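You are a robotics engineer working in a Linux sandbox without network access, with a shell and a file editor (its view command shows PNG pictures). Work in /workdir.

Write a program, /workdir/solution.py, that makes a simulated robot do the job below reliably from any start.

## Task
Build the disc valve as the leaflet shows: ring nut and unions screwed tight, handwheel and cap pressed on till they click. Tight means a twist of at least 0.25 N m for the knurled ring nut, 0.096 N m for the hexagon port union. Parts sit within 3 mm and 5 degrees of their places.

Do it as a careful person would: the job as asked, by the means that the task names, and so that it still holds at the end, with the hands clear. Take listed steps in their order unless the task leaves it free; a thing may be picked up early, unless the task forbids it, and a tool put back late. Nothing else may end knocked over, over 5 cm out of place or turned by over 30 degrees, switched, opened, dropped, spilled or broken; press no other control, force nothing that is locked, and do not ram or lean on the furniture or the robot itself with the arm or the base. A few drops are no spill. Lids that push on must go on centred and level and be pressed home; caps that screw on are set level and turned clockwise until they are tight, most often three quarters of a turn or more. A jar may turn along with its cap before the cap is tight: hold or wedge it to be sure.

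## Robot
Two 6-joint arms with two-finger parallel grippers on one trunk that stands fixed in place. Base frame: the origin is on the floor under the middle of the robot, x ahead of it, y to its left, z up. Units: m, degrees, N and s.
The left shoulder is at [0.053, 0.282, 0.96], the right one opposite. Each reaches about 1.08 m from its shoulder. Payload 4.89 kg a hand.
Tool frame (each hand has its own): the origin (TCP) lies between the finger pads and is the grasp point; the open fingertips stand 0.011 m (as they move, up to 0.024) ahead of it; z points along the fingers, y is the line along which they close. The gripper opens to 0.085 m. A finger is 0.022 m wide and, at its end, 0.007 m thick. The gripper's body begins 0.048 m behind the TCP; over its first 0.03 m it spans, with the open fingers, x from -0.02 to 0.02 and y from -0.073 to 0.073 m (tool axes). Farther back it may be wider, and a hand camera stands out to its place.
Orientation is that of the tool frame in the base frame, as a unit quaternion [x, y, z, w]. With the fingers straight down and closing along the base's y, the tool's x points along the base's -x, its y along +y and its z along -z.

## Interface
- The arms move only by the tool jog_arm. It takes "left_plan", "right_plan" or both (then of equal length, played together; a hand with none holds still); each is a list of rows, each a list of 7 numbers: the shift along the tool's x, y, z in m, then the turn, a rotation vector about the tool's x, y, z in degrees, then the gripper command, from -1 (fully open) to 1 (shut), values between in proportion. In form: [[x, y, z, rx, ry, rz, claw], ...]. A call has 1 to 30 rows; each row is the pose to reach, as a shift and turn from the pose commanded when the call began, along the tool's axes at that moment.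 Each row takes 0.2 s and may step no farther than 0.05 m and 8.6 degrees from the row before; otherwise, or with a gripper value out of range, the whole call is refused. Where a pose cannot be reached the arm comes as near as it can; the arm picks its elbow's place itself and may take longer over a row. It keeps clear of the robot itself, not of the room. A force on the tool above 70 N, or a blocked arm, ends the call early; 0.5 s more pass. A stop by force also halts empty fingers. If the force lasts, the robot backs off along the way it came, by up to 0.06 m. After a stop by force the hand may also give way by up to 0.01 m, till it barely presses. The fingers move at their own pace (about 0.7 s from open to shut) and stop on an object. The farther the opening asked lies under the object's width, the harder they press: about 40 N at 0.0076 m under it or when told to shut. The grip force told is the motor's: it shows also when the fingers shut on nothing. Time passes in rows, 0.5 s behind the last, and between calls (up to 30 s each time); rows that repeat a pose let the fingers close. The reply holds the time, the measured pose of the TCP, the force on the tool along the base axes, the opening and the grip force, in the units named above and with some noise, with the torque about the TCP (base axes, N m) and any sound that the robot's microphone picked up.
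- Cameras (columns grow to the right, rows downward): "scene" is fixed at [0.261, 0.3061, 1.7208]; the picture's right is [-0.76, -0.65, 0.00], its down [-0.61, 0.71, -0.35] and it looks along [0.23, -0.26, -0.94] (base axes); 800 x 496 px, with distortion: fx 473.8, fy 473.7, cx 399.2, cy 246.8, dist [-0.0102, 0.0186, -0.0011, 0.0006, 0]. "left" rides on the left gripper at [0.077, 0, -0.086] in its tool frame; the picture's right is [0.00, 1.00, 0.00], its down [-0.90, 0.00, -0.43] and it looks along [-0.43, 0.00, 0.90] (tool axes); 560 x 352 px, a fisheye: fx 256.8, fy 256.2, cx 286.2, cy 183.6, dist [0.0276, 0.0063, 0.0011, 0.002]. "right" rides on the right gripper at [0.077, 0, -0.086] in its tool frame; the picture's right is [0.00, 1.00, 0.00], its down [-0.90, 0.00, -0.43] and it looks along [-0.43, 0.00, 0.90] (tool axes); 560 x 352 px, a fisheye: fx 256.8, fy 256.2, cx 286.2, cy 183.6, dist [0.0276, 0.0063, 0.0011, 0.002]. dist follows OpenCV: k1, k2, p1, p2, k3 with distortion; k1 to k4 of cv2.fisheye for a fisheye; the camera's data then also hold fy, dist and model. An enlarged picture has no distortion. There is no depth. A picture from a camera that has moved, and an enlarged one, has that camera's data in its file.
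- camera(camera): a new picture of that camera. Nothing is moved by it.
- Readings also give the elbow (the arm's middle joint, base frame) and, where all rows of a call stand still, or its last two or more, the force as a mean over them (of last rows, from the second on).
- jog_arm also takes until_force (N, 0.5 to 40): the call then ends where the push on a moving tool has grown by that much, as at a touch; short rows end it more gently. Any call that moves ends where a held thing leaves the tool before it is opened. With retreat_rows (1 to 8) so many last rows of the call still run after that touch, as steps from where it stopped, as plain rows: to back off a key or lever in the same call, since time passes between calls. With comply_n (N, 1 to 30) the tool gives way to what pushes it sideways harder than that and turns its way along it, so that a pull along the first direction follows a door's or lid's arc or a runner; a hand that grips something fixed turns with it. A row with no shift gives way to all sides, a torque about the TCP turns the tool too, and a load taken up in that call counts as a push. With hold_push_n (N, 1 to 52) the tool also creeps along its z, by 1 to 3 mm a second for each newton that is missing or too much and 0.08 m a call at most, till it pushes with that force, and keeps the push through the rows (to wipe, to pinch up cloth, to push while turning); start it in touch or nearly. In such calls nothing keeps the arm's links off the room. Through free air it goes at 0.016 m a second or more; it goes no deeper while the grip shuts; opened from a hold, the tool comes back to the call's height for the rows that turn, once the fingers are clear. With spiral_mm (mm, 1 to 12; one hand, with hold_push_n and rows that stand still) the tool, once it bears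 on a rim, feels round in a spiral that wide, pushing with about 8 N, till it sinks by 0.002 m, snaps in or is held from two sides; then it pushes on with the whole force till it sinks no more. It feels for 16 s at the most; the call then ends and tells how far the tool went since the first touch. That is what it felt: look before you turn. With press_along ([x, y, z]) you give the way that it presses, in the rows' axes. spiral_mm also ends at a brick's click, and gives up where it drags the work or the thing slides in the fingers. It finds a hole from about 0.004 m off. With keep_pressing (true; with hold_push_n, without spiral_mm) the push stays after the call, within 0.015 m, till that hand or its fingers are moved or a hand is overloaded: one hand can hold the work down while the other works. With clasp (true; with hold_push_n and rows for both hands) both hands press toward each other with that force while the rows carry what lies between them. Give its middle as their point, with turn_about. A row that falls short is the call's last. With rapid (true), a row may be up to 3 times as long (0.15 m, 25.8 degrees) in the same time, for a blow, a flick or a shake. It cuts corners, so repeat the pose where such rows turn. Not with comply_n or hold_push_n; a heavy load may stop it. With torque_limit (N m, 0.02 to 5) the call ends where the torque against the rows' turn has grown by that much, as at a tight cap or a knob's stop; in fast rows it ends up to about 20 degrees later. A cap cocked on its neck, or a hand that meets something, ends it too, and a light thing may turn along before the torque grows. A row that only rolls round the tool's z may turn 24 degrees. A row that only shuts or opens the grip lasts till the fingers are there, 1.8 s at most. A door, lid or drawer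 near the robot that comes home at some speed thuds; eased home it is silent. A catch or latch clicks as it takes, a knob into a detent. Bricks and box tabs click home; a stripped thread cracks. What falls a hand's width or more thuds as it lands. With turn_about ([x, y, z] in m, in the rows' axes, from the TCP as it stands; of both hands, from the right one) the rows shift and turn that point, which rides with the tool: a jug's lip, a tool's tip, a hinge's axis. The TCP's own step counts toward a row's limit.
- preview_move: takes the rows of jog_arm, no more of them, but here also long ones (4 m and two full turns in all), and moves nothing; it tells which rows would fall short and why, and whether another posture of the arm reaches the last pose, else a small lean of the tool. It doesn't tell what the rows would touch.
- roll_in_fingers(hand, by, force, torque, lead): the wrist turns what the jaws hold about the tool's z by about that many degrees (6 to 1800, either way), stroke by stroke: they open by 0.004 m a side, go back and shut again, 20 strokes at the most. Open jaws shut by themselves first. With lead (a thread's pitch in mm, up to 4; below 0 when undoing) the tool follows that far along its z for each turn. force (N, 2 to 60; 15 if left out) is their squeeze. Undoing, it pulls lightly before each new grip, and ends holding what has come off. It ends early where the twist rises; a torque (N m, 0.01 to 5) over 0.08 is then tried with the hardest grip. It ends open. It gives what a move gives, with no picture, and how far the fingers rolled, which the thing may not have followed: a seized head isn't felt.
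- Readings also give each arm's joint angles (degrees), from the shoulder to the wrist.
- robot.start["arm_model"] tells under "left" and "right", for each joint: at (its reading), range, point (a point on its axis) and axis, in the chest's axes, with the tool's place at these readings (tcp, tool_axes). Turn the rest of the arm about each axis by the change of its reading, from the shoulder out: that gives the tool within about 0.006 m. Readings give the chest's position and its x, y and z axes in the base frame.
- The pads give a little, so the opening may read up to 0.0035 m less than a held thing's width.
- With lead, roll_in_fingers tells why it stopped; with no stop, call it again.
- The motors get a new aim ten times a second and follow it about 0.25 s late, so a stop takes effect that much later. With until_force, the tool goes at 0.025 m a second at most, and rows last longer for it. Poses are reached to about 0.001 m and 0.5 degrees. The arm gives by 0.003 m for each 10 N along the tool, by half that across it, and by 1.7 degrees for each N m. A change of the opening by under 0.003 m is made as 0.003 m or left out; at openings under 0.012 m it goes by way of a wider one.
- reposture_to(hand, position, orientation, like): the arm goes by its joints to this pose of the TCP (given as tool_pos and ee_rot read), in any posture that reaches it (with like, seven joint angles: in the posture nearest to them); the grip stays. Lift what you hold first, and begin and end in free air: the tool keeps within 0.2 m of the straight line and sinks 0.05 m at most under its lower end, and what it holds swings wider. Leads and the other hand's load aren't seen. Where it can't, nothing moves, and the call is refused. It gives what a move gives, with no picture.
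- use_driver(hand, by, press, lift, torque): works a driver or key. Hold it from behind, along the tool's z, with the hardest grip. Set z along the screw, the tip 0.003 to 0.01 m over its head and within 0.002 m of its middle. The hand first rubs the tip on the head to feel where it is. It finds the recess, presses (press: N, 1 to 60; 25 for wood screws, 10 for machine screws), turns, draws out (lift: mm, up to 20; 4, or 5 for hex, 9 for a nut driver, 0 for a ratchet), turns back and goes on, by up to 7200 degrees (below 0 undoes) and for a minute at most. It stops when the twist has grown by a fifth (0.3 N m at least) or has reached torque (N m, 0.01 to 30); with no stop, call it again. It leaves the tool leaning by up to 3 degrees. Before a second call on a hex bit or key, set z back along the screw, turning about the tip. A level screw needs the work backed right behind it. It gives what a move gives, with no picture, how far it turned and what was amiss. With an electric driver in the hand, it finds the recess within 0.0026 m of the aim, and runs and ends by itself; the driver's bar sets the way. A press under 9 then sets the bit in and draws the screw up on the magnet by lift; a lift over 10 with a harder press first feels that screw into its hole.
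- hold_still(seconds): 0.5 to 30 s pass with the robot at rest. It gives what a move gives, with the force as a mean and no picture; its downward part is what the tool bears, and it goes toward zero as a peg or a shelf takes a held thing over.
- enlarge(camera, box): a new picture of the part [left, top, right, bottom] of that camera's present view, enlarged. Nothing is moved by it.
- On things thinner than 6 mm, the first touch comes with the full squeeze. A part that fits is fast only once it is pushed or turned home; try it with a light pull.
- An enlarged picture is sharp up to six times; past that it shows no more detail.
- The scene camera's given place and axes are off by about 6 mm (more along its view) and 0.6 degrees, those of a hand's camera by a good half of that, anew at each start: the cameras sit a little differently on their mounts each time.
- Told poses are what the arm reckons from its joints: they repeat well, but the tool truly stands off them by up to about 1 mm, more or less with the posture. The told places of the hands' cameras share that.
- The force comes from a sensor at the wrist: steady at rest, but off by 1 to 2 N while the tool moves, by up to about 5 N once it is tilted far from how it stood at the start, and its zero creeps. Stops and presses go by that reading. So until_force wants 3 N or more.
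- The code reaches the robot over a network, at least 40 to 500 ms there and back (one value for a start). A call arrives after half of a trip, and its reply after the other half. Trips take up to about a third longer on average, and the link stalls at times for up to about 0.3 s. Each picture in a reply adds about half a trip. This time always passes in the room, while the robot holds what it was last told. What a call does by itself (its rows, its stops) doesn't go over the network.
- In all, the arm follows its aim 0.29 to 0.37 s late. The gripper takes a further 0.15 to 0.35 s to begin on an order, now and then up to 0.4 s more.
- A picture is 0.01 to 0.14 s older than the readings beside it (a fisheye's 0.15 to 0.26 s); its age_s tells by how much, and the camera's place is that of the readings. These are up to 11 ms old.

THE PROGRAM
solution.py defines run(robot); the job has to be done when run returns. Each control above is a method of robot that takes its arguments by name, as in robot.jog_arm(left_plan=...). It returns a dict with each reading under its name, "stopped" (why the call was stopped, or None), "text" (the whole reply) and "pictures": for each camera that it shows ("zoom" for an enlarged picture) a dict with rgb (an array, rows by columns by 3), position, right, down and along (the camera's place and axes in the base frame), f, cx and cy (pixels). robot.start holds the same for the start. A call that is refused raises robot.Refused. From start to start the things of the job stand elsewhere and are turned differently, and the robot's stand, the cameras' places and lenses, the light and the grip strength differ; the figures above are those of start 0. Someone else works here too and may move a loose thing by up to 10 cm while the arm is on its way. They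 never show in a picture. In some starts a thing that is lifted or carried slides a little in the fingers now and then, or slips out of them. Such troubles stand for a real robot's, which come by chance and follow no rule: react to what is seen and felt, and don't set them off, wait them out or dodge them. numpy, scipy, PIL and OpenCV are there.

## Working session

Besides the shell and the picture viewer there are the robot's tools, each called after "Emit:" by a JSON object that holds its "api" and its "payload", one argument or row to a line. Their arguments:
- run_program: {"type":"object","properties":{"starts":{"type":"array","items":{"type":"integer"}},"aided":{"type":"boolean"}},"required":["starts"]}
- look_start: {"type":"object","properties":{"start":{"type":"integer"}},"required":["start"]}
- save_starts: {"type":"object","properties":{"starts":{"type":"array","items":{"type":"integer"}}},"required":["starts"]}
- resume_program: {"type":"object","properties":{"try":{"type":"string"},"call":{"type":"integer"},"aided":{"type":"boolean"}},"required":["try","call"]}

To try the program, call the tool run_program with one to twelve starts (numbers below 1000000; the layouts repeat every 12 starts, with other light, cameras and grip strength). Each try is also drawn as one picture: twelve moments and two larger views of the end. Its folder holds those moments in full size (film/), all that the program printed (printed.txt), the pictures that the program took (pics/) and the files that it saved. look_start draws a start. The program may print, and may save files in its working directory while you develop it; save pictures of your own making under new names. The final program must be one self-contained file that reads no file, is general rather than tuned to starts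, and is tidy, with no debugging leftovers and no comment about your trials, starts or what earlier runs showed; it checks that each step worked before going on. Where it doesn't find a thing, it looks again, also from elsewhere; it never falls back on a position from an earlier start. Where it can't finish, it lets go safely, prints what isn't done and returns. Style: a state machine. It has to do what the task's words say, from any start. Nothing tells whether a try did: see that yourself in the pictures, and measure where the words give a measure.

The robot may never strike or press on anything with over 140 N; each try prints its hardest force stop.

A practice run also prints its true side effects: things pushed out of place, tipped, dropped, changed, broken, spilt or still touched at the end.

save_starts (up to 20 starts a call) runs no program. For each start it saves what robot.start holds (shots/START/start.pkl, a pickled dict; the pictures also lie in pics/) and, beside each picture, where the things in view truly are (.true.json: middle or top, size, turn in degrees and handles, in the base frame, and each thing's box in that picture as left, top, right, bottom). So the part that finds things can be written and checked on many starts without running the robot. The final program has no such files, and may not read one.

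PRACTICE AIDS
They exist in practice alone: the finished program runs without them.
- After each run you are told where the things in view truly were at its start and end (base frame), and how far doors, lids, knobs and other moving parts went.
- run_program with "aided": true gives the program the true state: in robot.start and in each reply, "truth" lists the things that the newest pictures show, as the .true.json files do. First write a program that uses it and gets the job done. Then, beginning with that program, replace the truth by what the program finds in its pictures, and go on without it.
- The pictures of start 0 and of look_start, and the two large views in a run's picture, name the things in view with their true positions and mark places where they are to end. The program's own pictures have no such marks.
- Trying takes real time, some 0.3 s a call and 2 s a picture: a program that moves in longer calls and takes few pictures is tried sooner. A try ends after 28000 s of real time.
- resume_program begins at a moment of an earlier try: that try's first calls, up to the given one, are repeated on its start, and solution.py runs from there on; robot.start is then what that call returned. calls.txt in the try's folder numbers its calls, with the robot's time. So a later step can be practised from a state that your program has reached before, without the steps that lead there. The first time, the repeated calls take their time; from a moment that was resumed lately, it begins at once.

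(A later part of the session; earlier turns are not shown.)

View /workdir/runs/002_start0/pics/001_zoom.png

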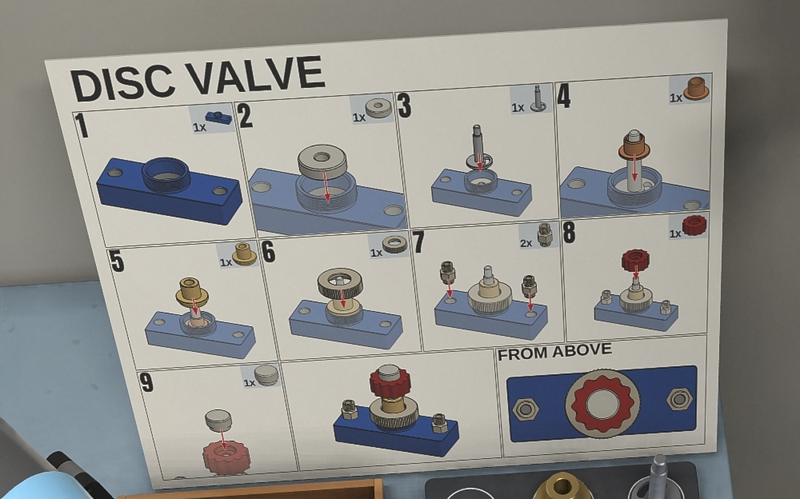

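View /workdir/runs/002_start0/pics/002_zoom.png

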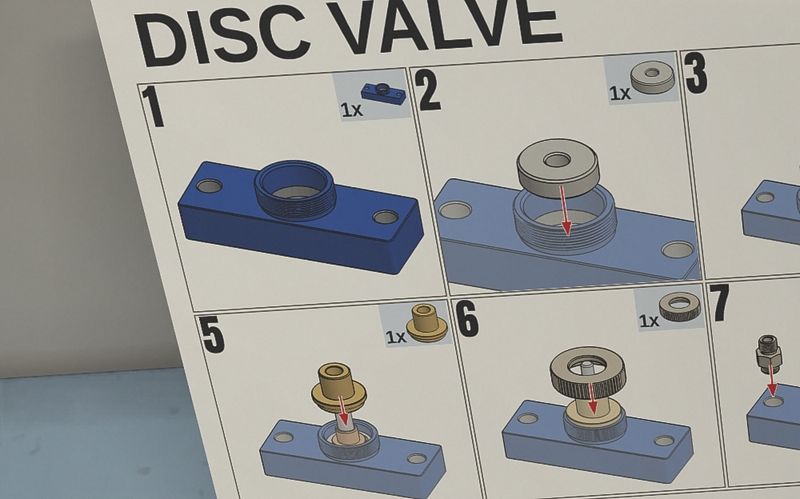

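View /workdir/runs/002_start0/pics/003_zoom.png

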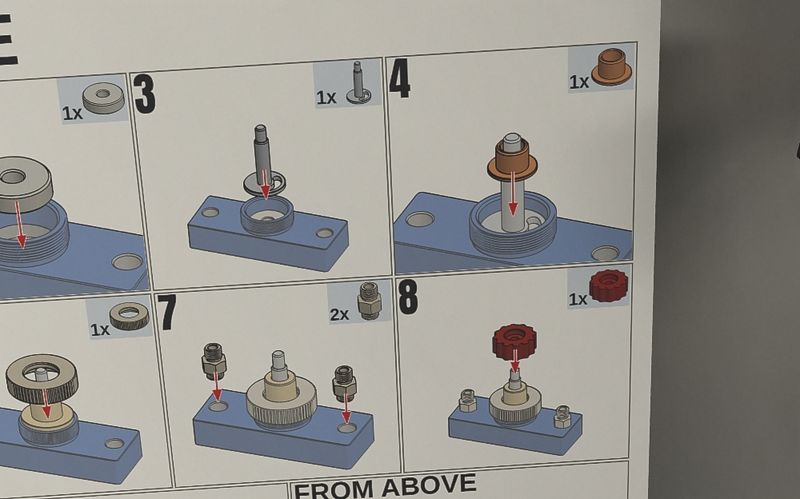

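View /workdir/runs/002_start0/pics/004_zoom.png

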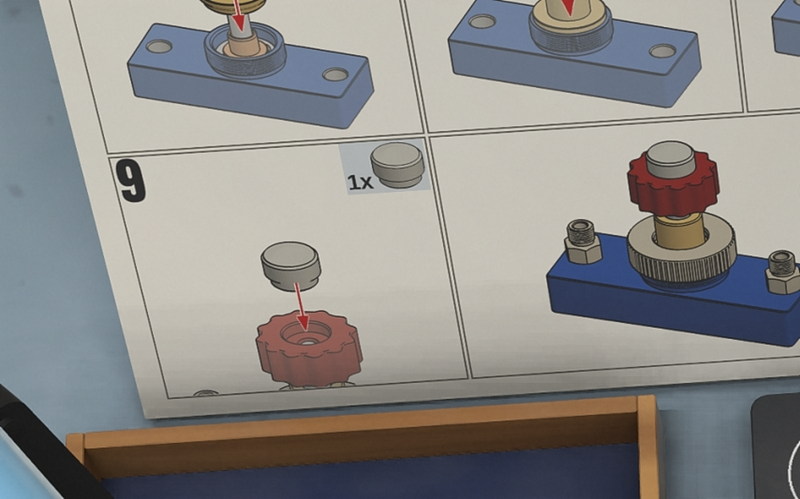

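View /workdir/runs/002_start0/pics/005_zoom.png

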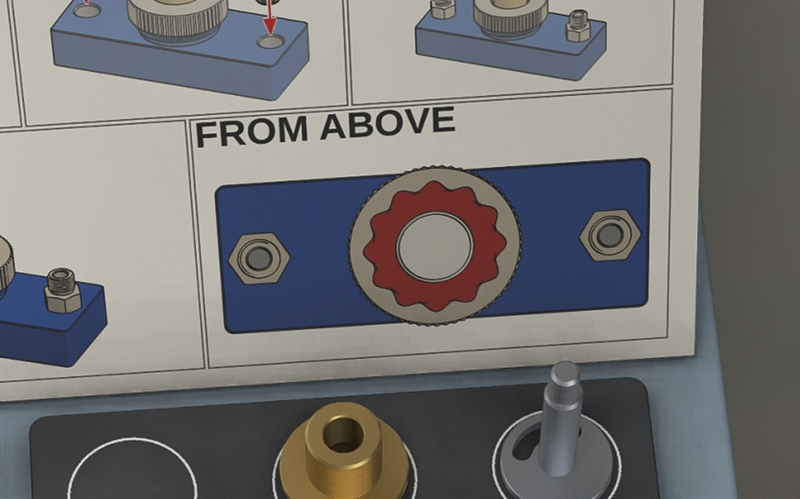

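View /workdir/runs/002_start0/pics/006_zoom.png

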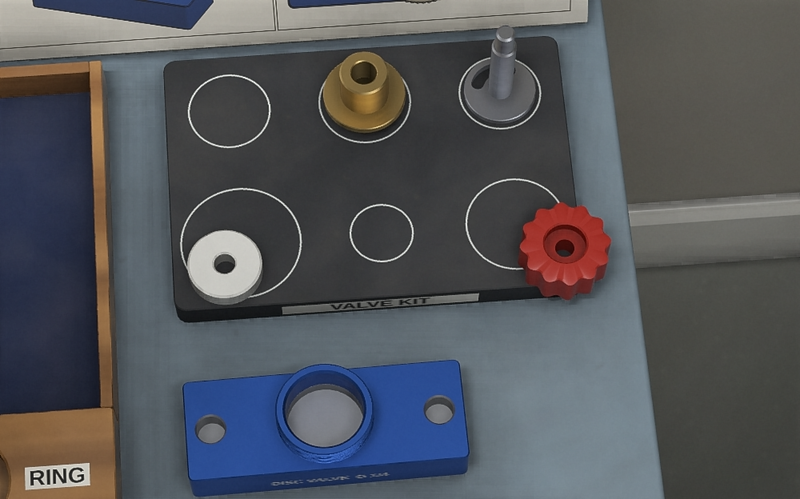

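View /workdir/runs/002_start0/pics/007_zoom.png

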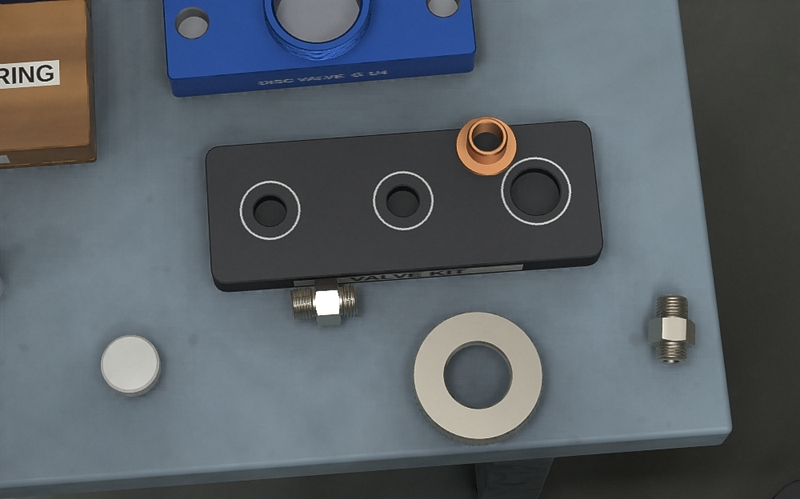

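View /workdir/runs/002_start0/film.png

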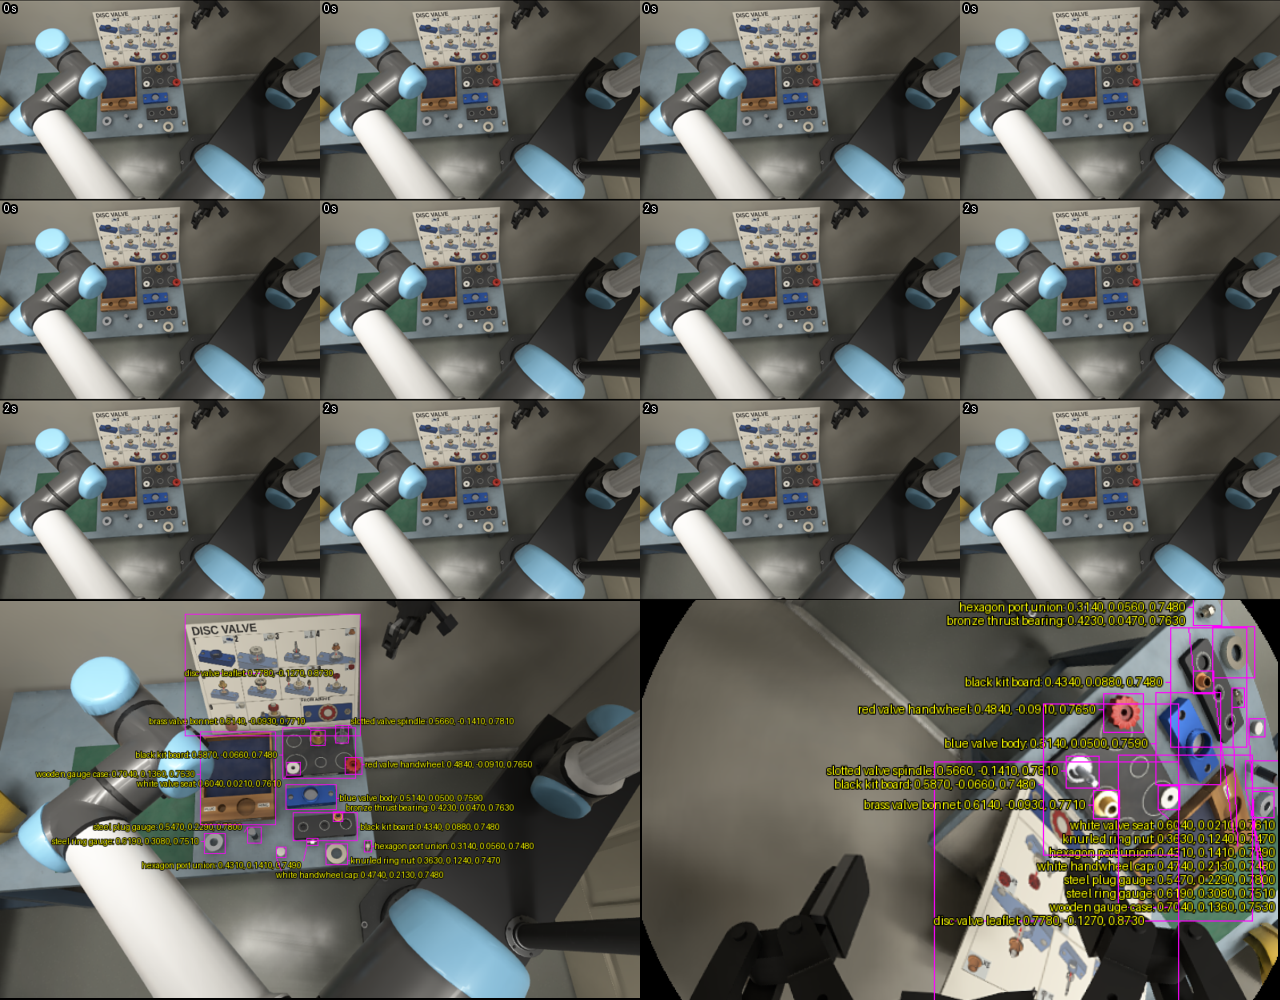

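```bash
cd /workdir; mkdir -p dev; cat > dev/summ.py <<'EOF'
import json, pickle, numpy as np, cv2, sys
ims=[]
for s in range(12):
    d=pickle.load(open(f'shots/{s}/start.pkl','rb'))
    th={}
    print('== start',s, 'L',d['left_tool_pos'],d['left_ee_rot'],'R',d['right_tool_pos'],d['right_ee_rot'],'chest',d['chest position'], 'cam',d['pictures']['scene']['position'],d['pictures']['scene']['along'], d['pictures']['scene']['f'], d['pictures']['scene']['rgb'].shape, d['pictures']['left']['rgb'].shape, d['pictures']['left']['f'])
    seen=set()
    for c in ('scene','left','right'):
        for t in json.load(open(f'shots/{s}/pics/000_{c}.true.json'))['things']:
            k=(t['name'],tuple(t['centre']))
            if k in seen: continue
            seen.add(k)
            print('  ',c[0],t['name'],t['centre'],t['size'],t['yaw'],t['tilt'],t['foot_top_z'])
    ims.append(d['pictures']['scene']['rgb'])
for j in range(3):
    a=ims[4*j:4*j+4]
    m=np.vstack([np.hstack(a[:2]),np.hstack(a[2:])])
    cv2.imwrite(f'dev/m{j}.png',m[...,::-1])
EOF
python3 dev/summ.py
```

```text
== start 0 L [0.6554, 0.2546, 1.0386] [0.0, 1.0, 0.0, 0.0] R [0.5287, -0.292, 1.032] [0.0, 1.0, 0.0, 0.0] chest [0.0001, 0.0, 0.96] cam [0.261  0.3061 1.7208] [ 0.2266 -0.2632 -0.9378] 473.8 (496, 800, 3) (352, 560, 3) 256.8
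   s blue valve body [0.514, 0.05, 0.759] [0.132, 0.05, 0.038] -134.0 0 [0.74, 0.778]
   s white valve seat [0.604, 0.021, 0.761] [0.036, 0.036, 0.01] 126.0 0 [0.756, 0.766]
   s slotted valve spindle [0.566, -0.141, 0.781] [0.036, 0.036, 0.066] -24.0 0 [0.748, 0.814]
   s bronze thrust bearing [0.423, 0.047, 0.763] [0.026, 0.026, 0.014] -79.0 0 [0.756, 0.77]
   s brass valve bonnet [0.614, -0.093, 0.771] [0.041, 0.041, 0.029] 148.0 0 [0.756, 0.785]
   s knurled ring nut [0.363, 0.124, 0.747] [0.054, 0.054, 0.014] 145.0 0 [0.74, 0.754]
   s hexagon port union [0.431, 0.141, 0.749] [0.02, 0.017, 0.027] 135.0 90 [0.739, 0.76]
   s hexagon port union [0.314, 0.056, 0.748] [0.02, 0.017, 0.027] 37.0 90 [0.74, 0.757]
   s red valve handwheel [0.484, -0.091, 0.765] [0.042, 0.042, 0.019] 135.0 0 [0.756, 0.775]
   s white handwheel cap [0.474, 0.213, 0.748] [0.024, 0.024, 0.015] 29.0 0 [0.74, 0.755]
   s steel plug gauge [0.547, 0.229, 0.78] [0.02, 0.02, 0.08] 169.0 0 [0.74, 0.82]
   s steel ring gauge [0.619, 0.308, 0.751] [0.048, 0.048, 0.022] -121.0 0 [0.74, 0.762]
   s wooden gauge case [0.704, 0.136, 0.753] [0.192, 0.252, 0.026] -135.0 0 [0.74, 0.766]
   s disc valve leaflet [0.778, -0.127, 0.873] [0.42, 0.193, 0.265] -135.0 0 [0.74, 1.005]
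   s black kit board [0.587, -0.066, 0.748] [0.2, 0.138, 0.016] -135.0 0 [0.74, 0.756]
   s black kit board [0.434, 0.088, 0.748] [0.164, 0.06, 0.016] -135.0 0 [0.74, 0.756]
== start 1 L [0.6487, 0.2304, 1.033] [0.0, 1.0, 0.0, 0.0] R [0.6618, -0.2571, 1.0731] [-0.001, 1.0, 0.0, 0.0] chest [-0.0001, -0.0003, 0.9599] cam [-0.2816 -0.1357  1.7436] [ 0.6855  0.0994 -0.7212] 654.4 (496, 800, 3) (352, 560, 3) 256.8
   s blue valve body [0.492, 0.002, 0.759] [0.132, 0.05, 0.038] -134.0 0 [0.74, 0.778]
   s white valve seat [0.662, -0.045, 0.761] [0.036, 0.036, 0.01] -25.0 0 [0.756, 0.766]
   s slotted valve spindle [0.566, -0.141, 0.781] [0.036, 0.036, 0.066] -24.0 0 [0.748, 0.814]
   s bronze thrust bearing [0.56, -0.044, 0.763] [0.026, 0.026, 0.014] -129.0 0 [0.756, 0.77]
   s brass valve bonnet [0.554, 0.11, 0.757] [0.041, 0.041, 0.029] -101.0 114 [0.724, 0.789]
   s knurled ring nut [0.609, 0.005, 0.763] [0.054, 0.054, 0.014] 64.0 0 [0.756, 0.77]
   s hexagon port union [0.367, 0.005, 0.748] [0.02, 0.017, 0.027] -103.0 90 [0.74, 0.757]
   s hexagon port union [0.593, 0.077, 0.748] [0.02, 0.017, 0.027] 162.0 90 [0.74, 0.757]
   s red valve handwheel [0.489, -0.092, 0.765] [0.042, 0.042, 0.019] -138.0 0 [0.756, 0.775]
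   s white handwheel cap [0.348, 0.111, 0.748] [0.024, 0.024, 0.015] 160.0 0 [0.74, 0.755]
   s steel plug gauge [0.547, 0.229, 0.78] [0.02, 0.02, 0.08] 169.0 0 [0.74, 0.82]
   s steel ring gauge [0.619, 0.309, 0.751] [0.048, 0.048, 0.022] -121.0 0 [0.74, 0.762]
   s wooden gauge case [0.704, 0.136, 0.753] [0.192, 0.252, 0.026] -135.0 0 [0.74, 0.766]
   s disc valve leaflet [0.778, -0.127, 0.873] [0.42, 0.193, 0.265] -135.0 0 [0.74, 1.005]
   s black kit board [0.441, 0.09, 0.748] [0.164, 0.06, 0.016] -138.0 0 [0.74, 0.756]
   s black kit board [0.587, -0.066, 0.748] [0.2, 0.138, 0.016] -135.0 0 [0.74, 0.756]
== start 2 L [0.5354, 0.1657, 0.9983] [0.0, 1.0, 0.0, -0.001] R [0.5063, -0.2405, 1.0276] [0.001, 1.0, 0.0, 0.0] chest [0.0002, -0.0001, 0.9601] cam [0.3407 0.1607 1.7534] [ 0.1041 -0.1551 -0.9824] 396.5 (496, 800, 3) (352, 560, 3) 256.8
   s blue valve body [0.47, -0.007, 0.759] [0.132, 0.05, 0.038] -136.0 0 [0.74, 0.778]
   s white valve seat [0.626, -0.081, 0.761] [0.036, 0.036, 0.01] -25.0 0 [0.756, 0.766]
   s slotted valve spindle [0.53, -0.177, 0.781] [0.036, 0.036, 0.066] -24.0 0 [0.748, 0.814]
   s bronze thrust bearing [0.307, 0.057, 0.747] [0.026, 0.026, 0.014] -110.0 0 [0.74, 0.754]
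   s brass valve bonnet [0.578, -0.129, 0.771] [0.041, 0.041, 0.029] 148.0 0 [0.756, 0.785]
   s knurled ring nut [0.564, -0.011, 0.763] [0.054, 0.054, 0.014] 42.0 0 [0.756, 0.77]
   s hexagon port union [0.356, 0.123, 0.748] [0.02, 0.017, 0.027] 27.0 90 [0.74, 0.757]
   s hexagon port union [0.474, 0.079, 0.748] [0.02, 0.017, 0.027] -35.0 90 [0.74, 0.757]
   s red valve handwheel [0.432, 0.155, 0.758] [0.042, 0.042, 0.019] -54.0 26 [0.736, 0.779]
   s white handwheel cap [0.369, -0.049, 0.748] [0.024, 0.024, 0.015] 61.0 0 [0.74, 0.755]
   s steel plug gauge [0.512, 0.194, 0.78] [0.02, 0.02, 0.08] 169.0 0 [0.74, 0.82]
   s steel ring gauge [0.584, 0.273, 0.751] [0.048, 0.048, 0.022] -121.0 0 [0.74, 0.762]
   s wooden gauge case [0.669, 0.1, 0.753] [0.192, 0.252, 0.026] -135.0 0 [0.74, 0.766]
   s black kit board [0.391, 0.059, 0.748] [0.164, 0.06, 0.016] -135.0 0 [0.74, 0.756]
   s black kit board [0.552, -0.102, 0.748] [0.2, 0.138, 0.016] -135.0 0 [0.74, 0.756]
   s disc valve leaflet [0.742, -0.162, 0.873] [0.42, 0.193, 0.265] -135.0 0 [0.74, 1.005]
== start 3 L [0.5297, 0.1825, 1.0342] [0.0, 1.0, 0.0, 0.0] R [0.595, -0.288, 1.0311] [0.001, 1.0, 0.0, 0.0] chest [0.0001, -0.0, 0.9601] cam [0.2078 0.2293 1.729 ] [ 0.2699 -0.1886 -0.9442] 472.0 (496, 800, 3) (352, 560, 3) 256.8
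   s blue valve body [0.467, -0.001, 0.759] [0.132, 0.05, 0.038] 39.0 0 [0.74, 0.778]
   s white valve seat [0.557, 0.064, 0.745] [0.036, 0.036, 0.01] -112.0 0 [0.74, 0.75]
   s slotted valve spindle [0.566, -0.141, 0.781] [0.036, 0.036, 0.066] -24.0 0 [0.748, 0.814]
   s bronze thrust bearing [0.523, 0.125, 0.747] [0.026, 0.026, 0.014] -38.0 0 [0.74, 0.754]
   s brass valve bonnet [0.614, -0.093, 0.771] [0.041, 0.041, 0.029] 148.0 0 [0.756, 0.785]
   s knurled ring nut [0.609, 0.005, 0.763] [0.054, 0.054, 0.014] 64.0 0 [0.756, 0.77]
   s hexagon port union [0.446, 0.207, 0.748] [0.02, 0.017, 0.027] -161.0 90 [0.74, 0.757]
   s hexagon port union [0.366, 0.096, 0.748] [0.02, 0.017, 0.027] -42.0 90 [0.736, 0.761]
   s red valve handwheel [0.513, -0.09, 0.765] [0.042, 0.042, 0.019] 61.0 0 [0.756, 0.775]
   s white handwheel cap [0.369, 0.017, 0.748] [0.024, 0.024, 0.015] 75.0 0 [0.74, 0.755]
   s steel plug gauge [0.547, 0.229, 0.78] [0.02, 0.02, 0.08] 169.0 0 [0.74, 0.82]
   s black kit board [0.426, 0.094, 0.748] [0.164, 0.06, 0.016] -135.0 0 [0.74, 0.756]
   s disc valve leaflet [0.778, -0.127, 0.873] [0.42, 0.193, 0.265] -135.0 0 [0.74, 1.005]
   s steel ring gauge [0.619, 0.309, 0.751] [0.048, 0.048, 0.022] -121.0 0 [0.74, 0.762]
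   s wooden gauge case [0.704, 0.136, 0.753] [0.192, 0.252, 0.026] -135.0 0 [0.74, 0.766]
   s black kit board [0.587, -0.066, 0.748] [0.2, 0.138, 0.016] -135.0 0 [0.74, 0.756]
== start 4 L [0.6426, 0.3386, 1.0568] [0.0, 1.0, 0.0, 0.001] R [0.6028, -0.1142, 1.0701] [0.002, 1.0, 0.0, 0.001] chest [-0.0, 0.0001, 0.9599] cam [0.3606 0.424  2.0336] [ 0.164  -0.1855 -0.9689] 654.4 (496, 800, 3) (352, 560, 3) 256.8
   s blue valve body [0.558, 0.142, 0.759] [0.132, 0.05, 0.038] -136.0 0 [0.74, 0.778]
   s white valve seat [0.688, 0.058, 0.761] [0.036, 0.036, 0.01] -25.0 0 [0.756, 0.766]
   s slotted valve spindle [0.593, -0.039, 0.781] [0.036, 0.036, 0.066] -24.0 0 [0.748, 0.814]
   s bronze thrust bearing [0.528, 0.329, 0.747] [0.026, 0.026, 0.014] 166.0 0 [0.74, 0.754]
   s brass valve bonnet [0.64, 0.009, 0.771] [0.041, 0.041, 0.029] 148.0 0 [0.756, 0.785]
   s knurled ring nut [0.419, 0.12, 0.756] [0.054, 0.054, 0.014] -53.0 21 [0.736, 0.776]
   s hexagon port union [0.475, 0.132, 0.748] [0.02, 0.017, 0.027] 115.0 90 [0.736, 0.761]
   s hexagon port union [0.389, 0.193, 0.748] [0.02, 0.017, 0.027] 16.0 90 [0.74, 0.757]
   s red valve handwheel [0.533, 0.018, 0.765] [0.042, 0.042, 0.019] 13.0 0 [0.756, 0.775]
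   s white handwheel cap [0.333, 0.176, 0.748] [0.024, 0.024, 0.015] 179.0 0 [0.74, 0.755]
   s steel plug gauge [0.583, 0.335, 0.78] [0.02, 0.02, 0.08] 169.0 0 [0.74, 0.82]
   s steel ring gauge [0.655, 0.414, 0.751] [0.048, 0.048, 0.022] -121.0 0 [0.74, 0.762]
   s wooden gauge case [0.74, 0.242, 0.753] [0.192, 0.252, 0.026] -135.0 0 [0.74, 0.766]
   s disc valve leaflet [0.813, -0.021, 0.873] [0.42, 0.193, 0.265] -135.0 0 [0.74, 1.005]
   s black kit board [0.613, 0.036, 0.748] [0.2, 0.138, 0.016] -134.0 0 [0.74, 0.756]
   s black kit board [0.465, 0.2, 0.748] [0.164, 0.06, 0.016] -138.0 0 [0.74, 0.756]
== start 5 L [0.5753, 0.2631, 1.0343] [-0.001, 1.0, 0.0, 0.001] R [0.5401, -0.1501, 1.05] [0.0, 1.0, 0.0, 0.0] chest [-0.0001, 0.0, 0.9599] cam [0.1092 0.3798 2.0437] [ 0.2871 -0.2248 -0.9312] 654.4 (496, 800, 3) (352, 560, 3) 256.8
   s blue valve body [0.401, 0.069, 0.759] [0.132, 0.05, 0.038] -136.0 0 [0.74, 0.778]
   s white valve seat [0.591, 0.025, 0.761] [0.036, 0.036, 0.01] -25.0 0 [0.756, 0.766]
   s slotted valve spindle [0.495, -0.071, 0.781] [0.036, 0.036, 0.066] -24.0 0 [0.748, 0.814]
   s bronze thrust bearing [0.517, 0.144, 0.747] [0.026, 0.026, 0.014] -53.0 0 [0.74, 0.754]
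   s brass valve bonnet [0.543, -0.023, 0.771] [0.041, 0.041, 0.029] 148.0 0 [0.756, 0.785]
   s knurled ring nut [0.538, 0.076, 0.763] [0.054, 0.054, 0.014] 64.0 0 [0.756, 0.77]
   s hexagon port union [0.308, 0.185, 0.748] [0.02, 0.017, 0.027] 148.0 90 [0.74, 0.757]
   s hexagon port union [0.438, 0.268, 0.748] [0.02, 0.017, 0.027] -158.0 90 [0.74, 0.757]
   s red valve handwheel [0.463, 0.019, 0.765] [0.042, 0.042, 0.019] 85.0 0 [0.756, 0.775]
   s white handwheel cap [0.473, 0.176, 0.748] [0.024, 0.024, 0.015] -98.0 0 [0.74, 0.755]
   s steel plug gauge [0.477, 0.3, 0.78] [0.02, 0.02, 0.08] 169.0 0 [0.74, 0.82]
   s wooden gauge case [0.634, 0.206, 0.753] [0.192, 0.252, 0.026] -135.0 0 [0.74, 0.766]
   s disc valve leaflet [0.707, -0.056, 0.873] [0.42, 0.193, 0.265] -135.0 0 [0.74, 1.005]
   s steel ring gauge [0.549, 0.379, 0.751] [0.048, 0.048, 0.022] -121.0 0 [0.74, 0.762]
   s black kit board [0.516, 0.004, 0.748] [0.2, 0.138, 0.016] -135.0 0 [0.74, 0.756]
   s black kit board [0.356, 0.165, 0.748] [0.164, 0.06, 0.016] -135.0 0 [0.74, 0.756]
== start 6 L [0.6062, 0.2969, 1.016] [0.0, 1.0, 0.0, 0.001] R [0.5318, -0.1762, 1.0243] [0.0, 1.0, 0.0, 0.0] chest [-0.0, -0.0001, 0.9601] cam [0.3925 0.2374 1.7271] [ 0.0736 -0.072  -0.9947] 508.0 (496, 800, 3) (352, 560, 3) 256.8
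   s blue valve body [0.464, 0.09, 0.759] [0.132, 0.05, 0.038] 47.0 0 [0.74, 0.778]
   s white valve seat [0.632, 0.002, 0.761] [0.036, 0.036, 0.01] -25.0 0 [0.756, 0.766]
   s slotted valve spindle [0.536, -0.094, 0.781] [0.036, 0.036, 0.066] -24.0 0 [0.748, 0.814]
   s bronze thrust bearing [0.373, 0.212, 0.747] [0.026, 0.026, 0.014] 87.0 0 [0.74, 0.754]
   s brass valve bonnet [0.584, -0.046, 0.771] [0.041, 0.041, 0.029] 148.0 0 [0.756, 0.785]
   s knurled ring nut [0.578, 0.052, 0.763] [0.054, 0.054, 0.014] 65.0 0 [0.756, 0.77]
   s hexagon port union [0.473, 0.238, 0.748] [0.02, 0.017, 0.027] 24.0 90 [0.74, 0.757]
   s hexagon port union [0.464, 0.186, 0.75] [0.02, 0.017, 0.027] 40.0 90 [0.738, 0.761]
   s red valve handwheel [0.285, 0.105, 0.749] [0.042, 0.042, 0.019] -108.0 0 [0.74, 0.759]
   s white handwheel cap [0.335, 0.167, 0.748] [0.024, 0.024, 0.015] 47.0 0 [0.74, 0.755]
   s steel plug gauge [0.512, 0.264, 0.78] [0.02, 0.02, 0.08] 169.0 0 [0.74, 0.82]
   s steel ring gauge [0.584, 0.344, 0.751] [0.048, 0.048, 0.022] -121.0 0 [0.74, 0.762]
   s wooden gauge case [0.669, 0.171, 0.753] [0.192, 0.252, 0.026] -135.0 0 [0.74, 0.766]
   s disc valve leaflet [0.742, -0.092, 0.873] [0.42, 0.193, 0.265] -135.0 0 [0.74, 1.005]
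   s black kit board [0.557, -0.019, 0.748] [0.2, 0.138, 0.016] -135.0 0 [0.74, 0.756]
   s black kit board [0.391, 0.129, 0.748] [0.164, 0.06, 0.016] -135.0 0 [0.74, 0.756]
== start 7 L [0.691, 0.2664, 1.0112] [0.001, 1.0, 0.0, 0.0] R [0.5185, -0.2136, 1.0019] [0.001, 1.0, 0.0, 0.001] chest [-0.0, -0.0001, 0.96] cam [0.5425 0.3805 1.7301] [-0.032  -0.4018 -0.9151] 654.4 (496, 800, 3) (352, 560, 3) 256.8
   s blue valve body [0.485, 0.019, 0.759] [0.132, 0.05, 0.038] -139.0 0 [0.74, 0.778]
   s white valve seat [0.444, 0.122, 0.755] [0.036, 0.036, 0.01] 139.0 43 [0.738, 0.772]
   s slotted valve spindle [0.515, -0.172, 0.781] [0.036, 0.036, 0.066] -29.0 0 [0.748, 0.814]
   s bronze thrust bearing [0.412, 0.079, 0.763] [0.026, 0.026, 0.014] -83.0 0 [0.756, 0.77]
   s brass valve bonnet [0.567, -0.128, 0.771] [0.041, 0.041, 0.029] 143.0 0 [0.756, 0.785]
   s knurled ring nut [0.57, -0.03, 0.763] [0.054, 0.054, 0.014] 60.0 0 [0.756, 0.77]
   s hexagon port union [0.406, 0.191, 0.748] [0.02, 0.017, 0.027] 32.0 90 [0.74, 0.757]
   s hexagon port union [0.356, 0.141, 0.748] [0.02, 0.017, 0.027] 24.0 90 [0.74, 0.757]
   s red valve handwheel [0.359, 0.005, 0.765] [0.042, 0.042, 0.019] 178.0 0 [0.756, 0.775]
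   s white handwheel cap [0.275, 0.045, 0.748] [0.024, 0.024, 0.015] 79.0 0 [0.74, 0.755]
   s black kit board [0.542, -0.099, 0.748] [0.2, 0.138, 0.016] -140.0 0 [0.74, 0.756]
   s steel ring gauge [0.584, 0.273, 0.751] [0.048, 0.048, 0.022] -121.0 0 [0.74, 0.762]
   s disc valve leaflet [0.742, -0.162, 0.873] [0.42, 0.193, 0.265] -135.0 0 [0.74, 1.005]
   s wooden gauge case [0.669, 0.1, 0.753] [0.192, 0.252, 0.026] -135.0 0 [0.74, 0.766]
   s steel plug gauge [0.512, 0.194, 0.78] [0.02, 0.02, 0.08] 169.0 0 [0.74, 0.82]
   s black kit board [0.383, 0.055, 0.748] [0.164, 0.06, 0.016] -136.0 0 [0.74, 0.756]
== start 8 L [0.5601, -0.021, 1.0036] [0.0, 1.0, 0.001, 0.001] R [0.3835, -0.5013, 1.0186] [0.0, 1.0, -0.001, 0.001] chest [-0.0, -0.0, 0.9599] cam [ 0.6316 -0.0525  1.6838] [-0.0233 -0.3147 -0.9489] 545.4 (496, 800, 3) (352, 560, 3) 256.8
   s blue valve body [0.505, -0.351, 0.759] [0.132, 0.05, 0.038] -179.0 0 [0.74, 0.778]
   s white valve seat [0.614, -0.495, 0.761] [0.036, 0.036, 0.01] 5.0 0 [0.756, 0.766]
   s slotted valve spindle [0.45, -0.5, 0.781] [0.036, 0.036, 0.066] -69.0 0 [0.748, 0.814]
   s bronze thrust bearing [0.418, -0.274, 0.747] [0.026, 0.026, 0.014] 166.0 0 [0.74, 0.754]
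   s brass valve bonnet [0.518, -0.5, 0.771] [0.041, 0.041, 0.029] 103.0 0 [0.756, 0.785]
   s knurled ring nut [0.584, -0.427, 0.763] [0.054, 0.054, 0.014] 19.0 0 [0.756, 0.77]
   s hexagon port union [0.612, -0.288, 0.748] [0.02, 0.017, 0.027] 169.0 90 [0.74, 0.757]
   s hexagon port union [0.645, -0.226, 0.748] [0.02, 0.017, 0.027] 12.0 90 [0.74, 0.757]
   s red valve handwheel [0.584, -0.216, 0.765] [0.042, 0.042, 0.019] 57.0 0 [0.756, 0.775]
   s white handwheel cap [0.473, -0.175, 0.748] [0.024, 0.024, 0.015] 108.0 0 [0.74, 0.755]
   s black kit board [0.518, -0.462, 0.748] [0.2, 0.138, 0.016] 180.0 0 [0.74, 0.756]
   s disc valve leaflet [0.61, -0.64, 0.873] [0.42, 0.193, 0.265] 180.0 0 [0.74, 1.005]
   s steel plug gauge [0.699, -0.225, 0.78] [0.02, 0.02, 0.08] 124.0 0 [0.74, 0.82]
   s black kit board [0.518, -0.235, 0.748] [0.164, 0.06, 0.016] 180.0 0 [0.74, 0.756]
   s steel ring gauge [0.806, -0.22, 0.751] [0.048, 0.048, 0.022] -166.0 0 [0.74, 0.762]
== start 9 L [0.5949, 0.2489, 1.0043] [0.0, 1.0, -0.001, 0.001] R [0.5918, -0.2356, 1.0074] [0.0, 1.0, 0.0, 0.0] chest [-0.0001, -0.0001, 0.9602] cam [0.3884 0.1875 1.7086] [ 0.1778 -0.1381 -0.9743] 474.1 (496, 800, 3) (352, 560, 3) 256.8
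   s blue valve body [0.532, 0.059, 0.759] [0.132, 0.05, 0.038] -135.0 0 [0.74, 0.778]
   s white valve seat [0.629, 0.058, 0.761] [0.036, 0.036, 0.01] 174.0 0 [0.756, 0.766]
   s slotted valve spindle [0.588, -0.1, 0.781] [0.036, 0.036, 0.066] -28.0 0 [0.748, 0.814]
   s bronze thrust bearing [0.478, 0.079, 0.747] [0.026, 0.026, 0.014] 135.0 0 [0.74, 0.754]
   s brass valve bonnet [0.58, 0.002, 0.771] [0.041, 0.041, 0.029] 30.0 0 [0.756, 0.785]
   s knurled ring nut [0.422, 0.185, 0.756] [0.054, 0.054, 0.014] 177.0 20 [0.736, 0.776]
   s hexagon port union [0.524, 0.144, 0.748] [0.02, 0.017, 0.027] 57.0 90 [0.74, 0.757]
   s hexagon port union [0.44, -0.007, 0.748] [0.02, 0.017, 0.027] 119.0 90 [0.74, 0.757]
   s red valve handwheel [0.539, -0.046, 0.765] [0.042, 0.042, 0.019] 58.0 0 [0.756, 0.775]
   s white handwheel cap [0.513, 0.262, 0.748] [0.024, 0.024, 0.015] -73.0 0 [0.74, 0.755]
   s steel plug gauge [0.583, 0.264, 0.78] [0.02, 0.02, 0.08] 169.0 0 [0.74, 0.82]
   s steel ring gauge [0.655, 0.344, 0.751] [0.048, 0.048, 0.022] -121.0 0 [0.74, 0.762]
   s wooden gauge case [0.74, 0.171, 0.753] [0.192, 0.252, 0.026] -135.0 0 [0.74, 0.766]
   s black kit board [0.453, 0.145, 0.748] [0.164, 0.06, 0.016] -142.0 0 [0.74, 0.756]
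   s disc valve leaflet [0.815, -0.095, 0.873] [0.42, 0.193, 0.265] -134.0 0 [0.74, 1.005]
   s black kit board [0.614, -0.027, 0.748] [0.2, 0.138, 0.016] -139.0 0 [0.74, 0.756]
== start 10 L [0.5855, 0.2275, 1.066] [0.0, 1.0, 0.0, 0.0] R [0.5053, -0.2422, 0.9996] [0.0, 1.0, 0.0, 0.0] chest [-0.0, -0.0, 0.9599] cam [0.2866 0.1    1.7322] [ 0.3477  0.0415 -0.9367] 654.4 (496, 800, 3) (352, 560, 3) 256.8
   s blue valve body [0.532, 0.059, 0.759] [0.132, 0.05, 0.038] -135.0 0 [0.74, 0.778]
   s white valve seat [0.482, -0.041, 0.745] [0.036, 0.036, 0.01] 45.0 0 [0.74, 0.75]
   s slotted valve spindle [0.601, -0.106, 0.781] [0.036, 0.036, 0.066] -24.0 0 [0.748, 0.814]
   s bronze thrust bearing [0.55, 0.226, 0.747] [0.026, 0.026, 0.014] -48.0 0 [0.74, 0.754]
   s brass valve bonnet [0.649, -0.058, 0.771] [0.041, 0.041, 0.029] 148.0 0 [0.756, 0.785]
   s knurled ring nut [0.607, 0.033, 0.763] [0.054, 0.054, 0.014] -146.0 0 [0.756, 0.77]
   s hexagon port union [0.505, 0.168, 0.748] [0.02, 0.017, 0.027] 145.0 90 [0.74, 0.757]
   s hexagon port union [0.395, 0.171, 0.748] [0.02, 0.017, 0.027] -59.0 90 [0.74, 0.757]
   s red valve handwheel [0.549, -0.055, 0.765] [0.042, 0.042, 0.019] 61.0 0 [0.756, 0.775]
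   s white handwheel cap [0.414, 0.025, 0.748] [0.024, 0.024, 0.015] 121.0 0 [0.74, 0.755]
   s steel plug gauge [0.583, 0.264, 0.78] [0.02, 0.02, 0.08] 169.0 0 [0.74, 0.82]
   s steel ring gauge [0.655, 0.344, 0.751] [0.048, 0.048, 0.022] -121.0 0 [0.74, 0.762]
   s wooden gauge case [0.74, 0.171, 0.753] [0.192, 0.252, 0.026] -135.0 0 [0.74, 0.766]
   s black kit board [0.622, -0.031, 0.748] [0.2, 0.138, 0.016] -135.0 0 [0.74, 0.756]
   s black kit board [0.439, 0.158, 0.748] [0.164, 0.06, 0.016] -134.0 0 [0.74, 0.756]
   s disc valve leaflet [0.812, -0.096, 0.873] [0.42, 0.193, 0.265] -135.0 0 [0.74, 1.005]
== start 11 L [0.612, 0.2009, 1.0776] [0.001, 1.0, 0.0, 0.0] R [0.5114, -0.2289, 1.0724] [-0.001, 1.0, 0.0, 0.0] chest [-0.0001, -0.0001, 0.96] cam [0.3909 0.1748 1.7385] [ 0.1236 -0.1378 -0.9827] 389.2 (496, 800, 3) (352, 560, 3) 256.8
   s blue valve body [0.477, 0.027, 0.759] [0.132, 0.05, 0.038] 54.0 0 [0.74, 0.778]
   s white valve seat [0.626, -0.081, 0.761] [0.036, 0.036, 0.01] -25.0 0 [0.756, 0.766]
   s slotted valve spindle [0.53, -0.177, 0.781] [0.036, 0.036, 0.066] -24.0 0 [0.748, 0.814]
   s bronze thrust bearing [0.33, 0.072, 0.747] [0.026, 0.026, 0.014] -105.0 0 [0.74, 0.754]
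   s brass valve bonnet [0.578, -0.129, 0.771] [0.041, 0.041, 0.029] 148.0 0 [0.756, 0.785]
   s knurled ring nut [0.576, -0.018, 0.763] [0.054, 0.054, 0.014] -8.0 0 [0.756, 0.77]
   s hexagon port union [0.37, 0.102, 0.748] [0.02, 0.017, 0.027] 155.0 90 [0.74, 0.757]
   s hexagon port union [0.402, 0.159, 0.748] [0.02, 0.017, 0.027] -55.0 90 [0.74, 0.757]
   s red valve handwheel [0.36, -0.013, 0.765] [0.042, 0.042, 0.019] -142.0 0 [0.756, 0.775]
   s white handwheel cap [0.457, 0.182, 0.748] [0.024, 0.024, 0.015] -72.0 0 [0.74, 0.755]
   s steel plug gauge [0.512, 0.194, 0.78] [0.02, 0.02, 0.08] 169.0 0 [0.74, 0.82]
   s steel ring gauge [0.584, 0.273, 0.751] [0.048, 0.048, 0.022] -121.0 0 [0.74, 0.762]
   s wooden gauge case [0.669, 0.1, 0.753] [0.192, 0.252, 0.026] -135.0 0 [0.74, 0.766]
   s disc valve leaflet [0.742, -0.162, 0.873] [0.42, 0.193, 0.265] -135.0 0 [0.74, 1.005]
   s black kit board [0.552, -0.102, 0.748] [0.2, 0.138, 0.016] -135.0 0 [0.74, 0.756]
   s black kit board [0.391, 0.059, 0.748] [0.164, 0.06, 0.016] -135.0 0 [0.74, 0.756]
```

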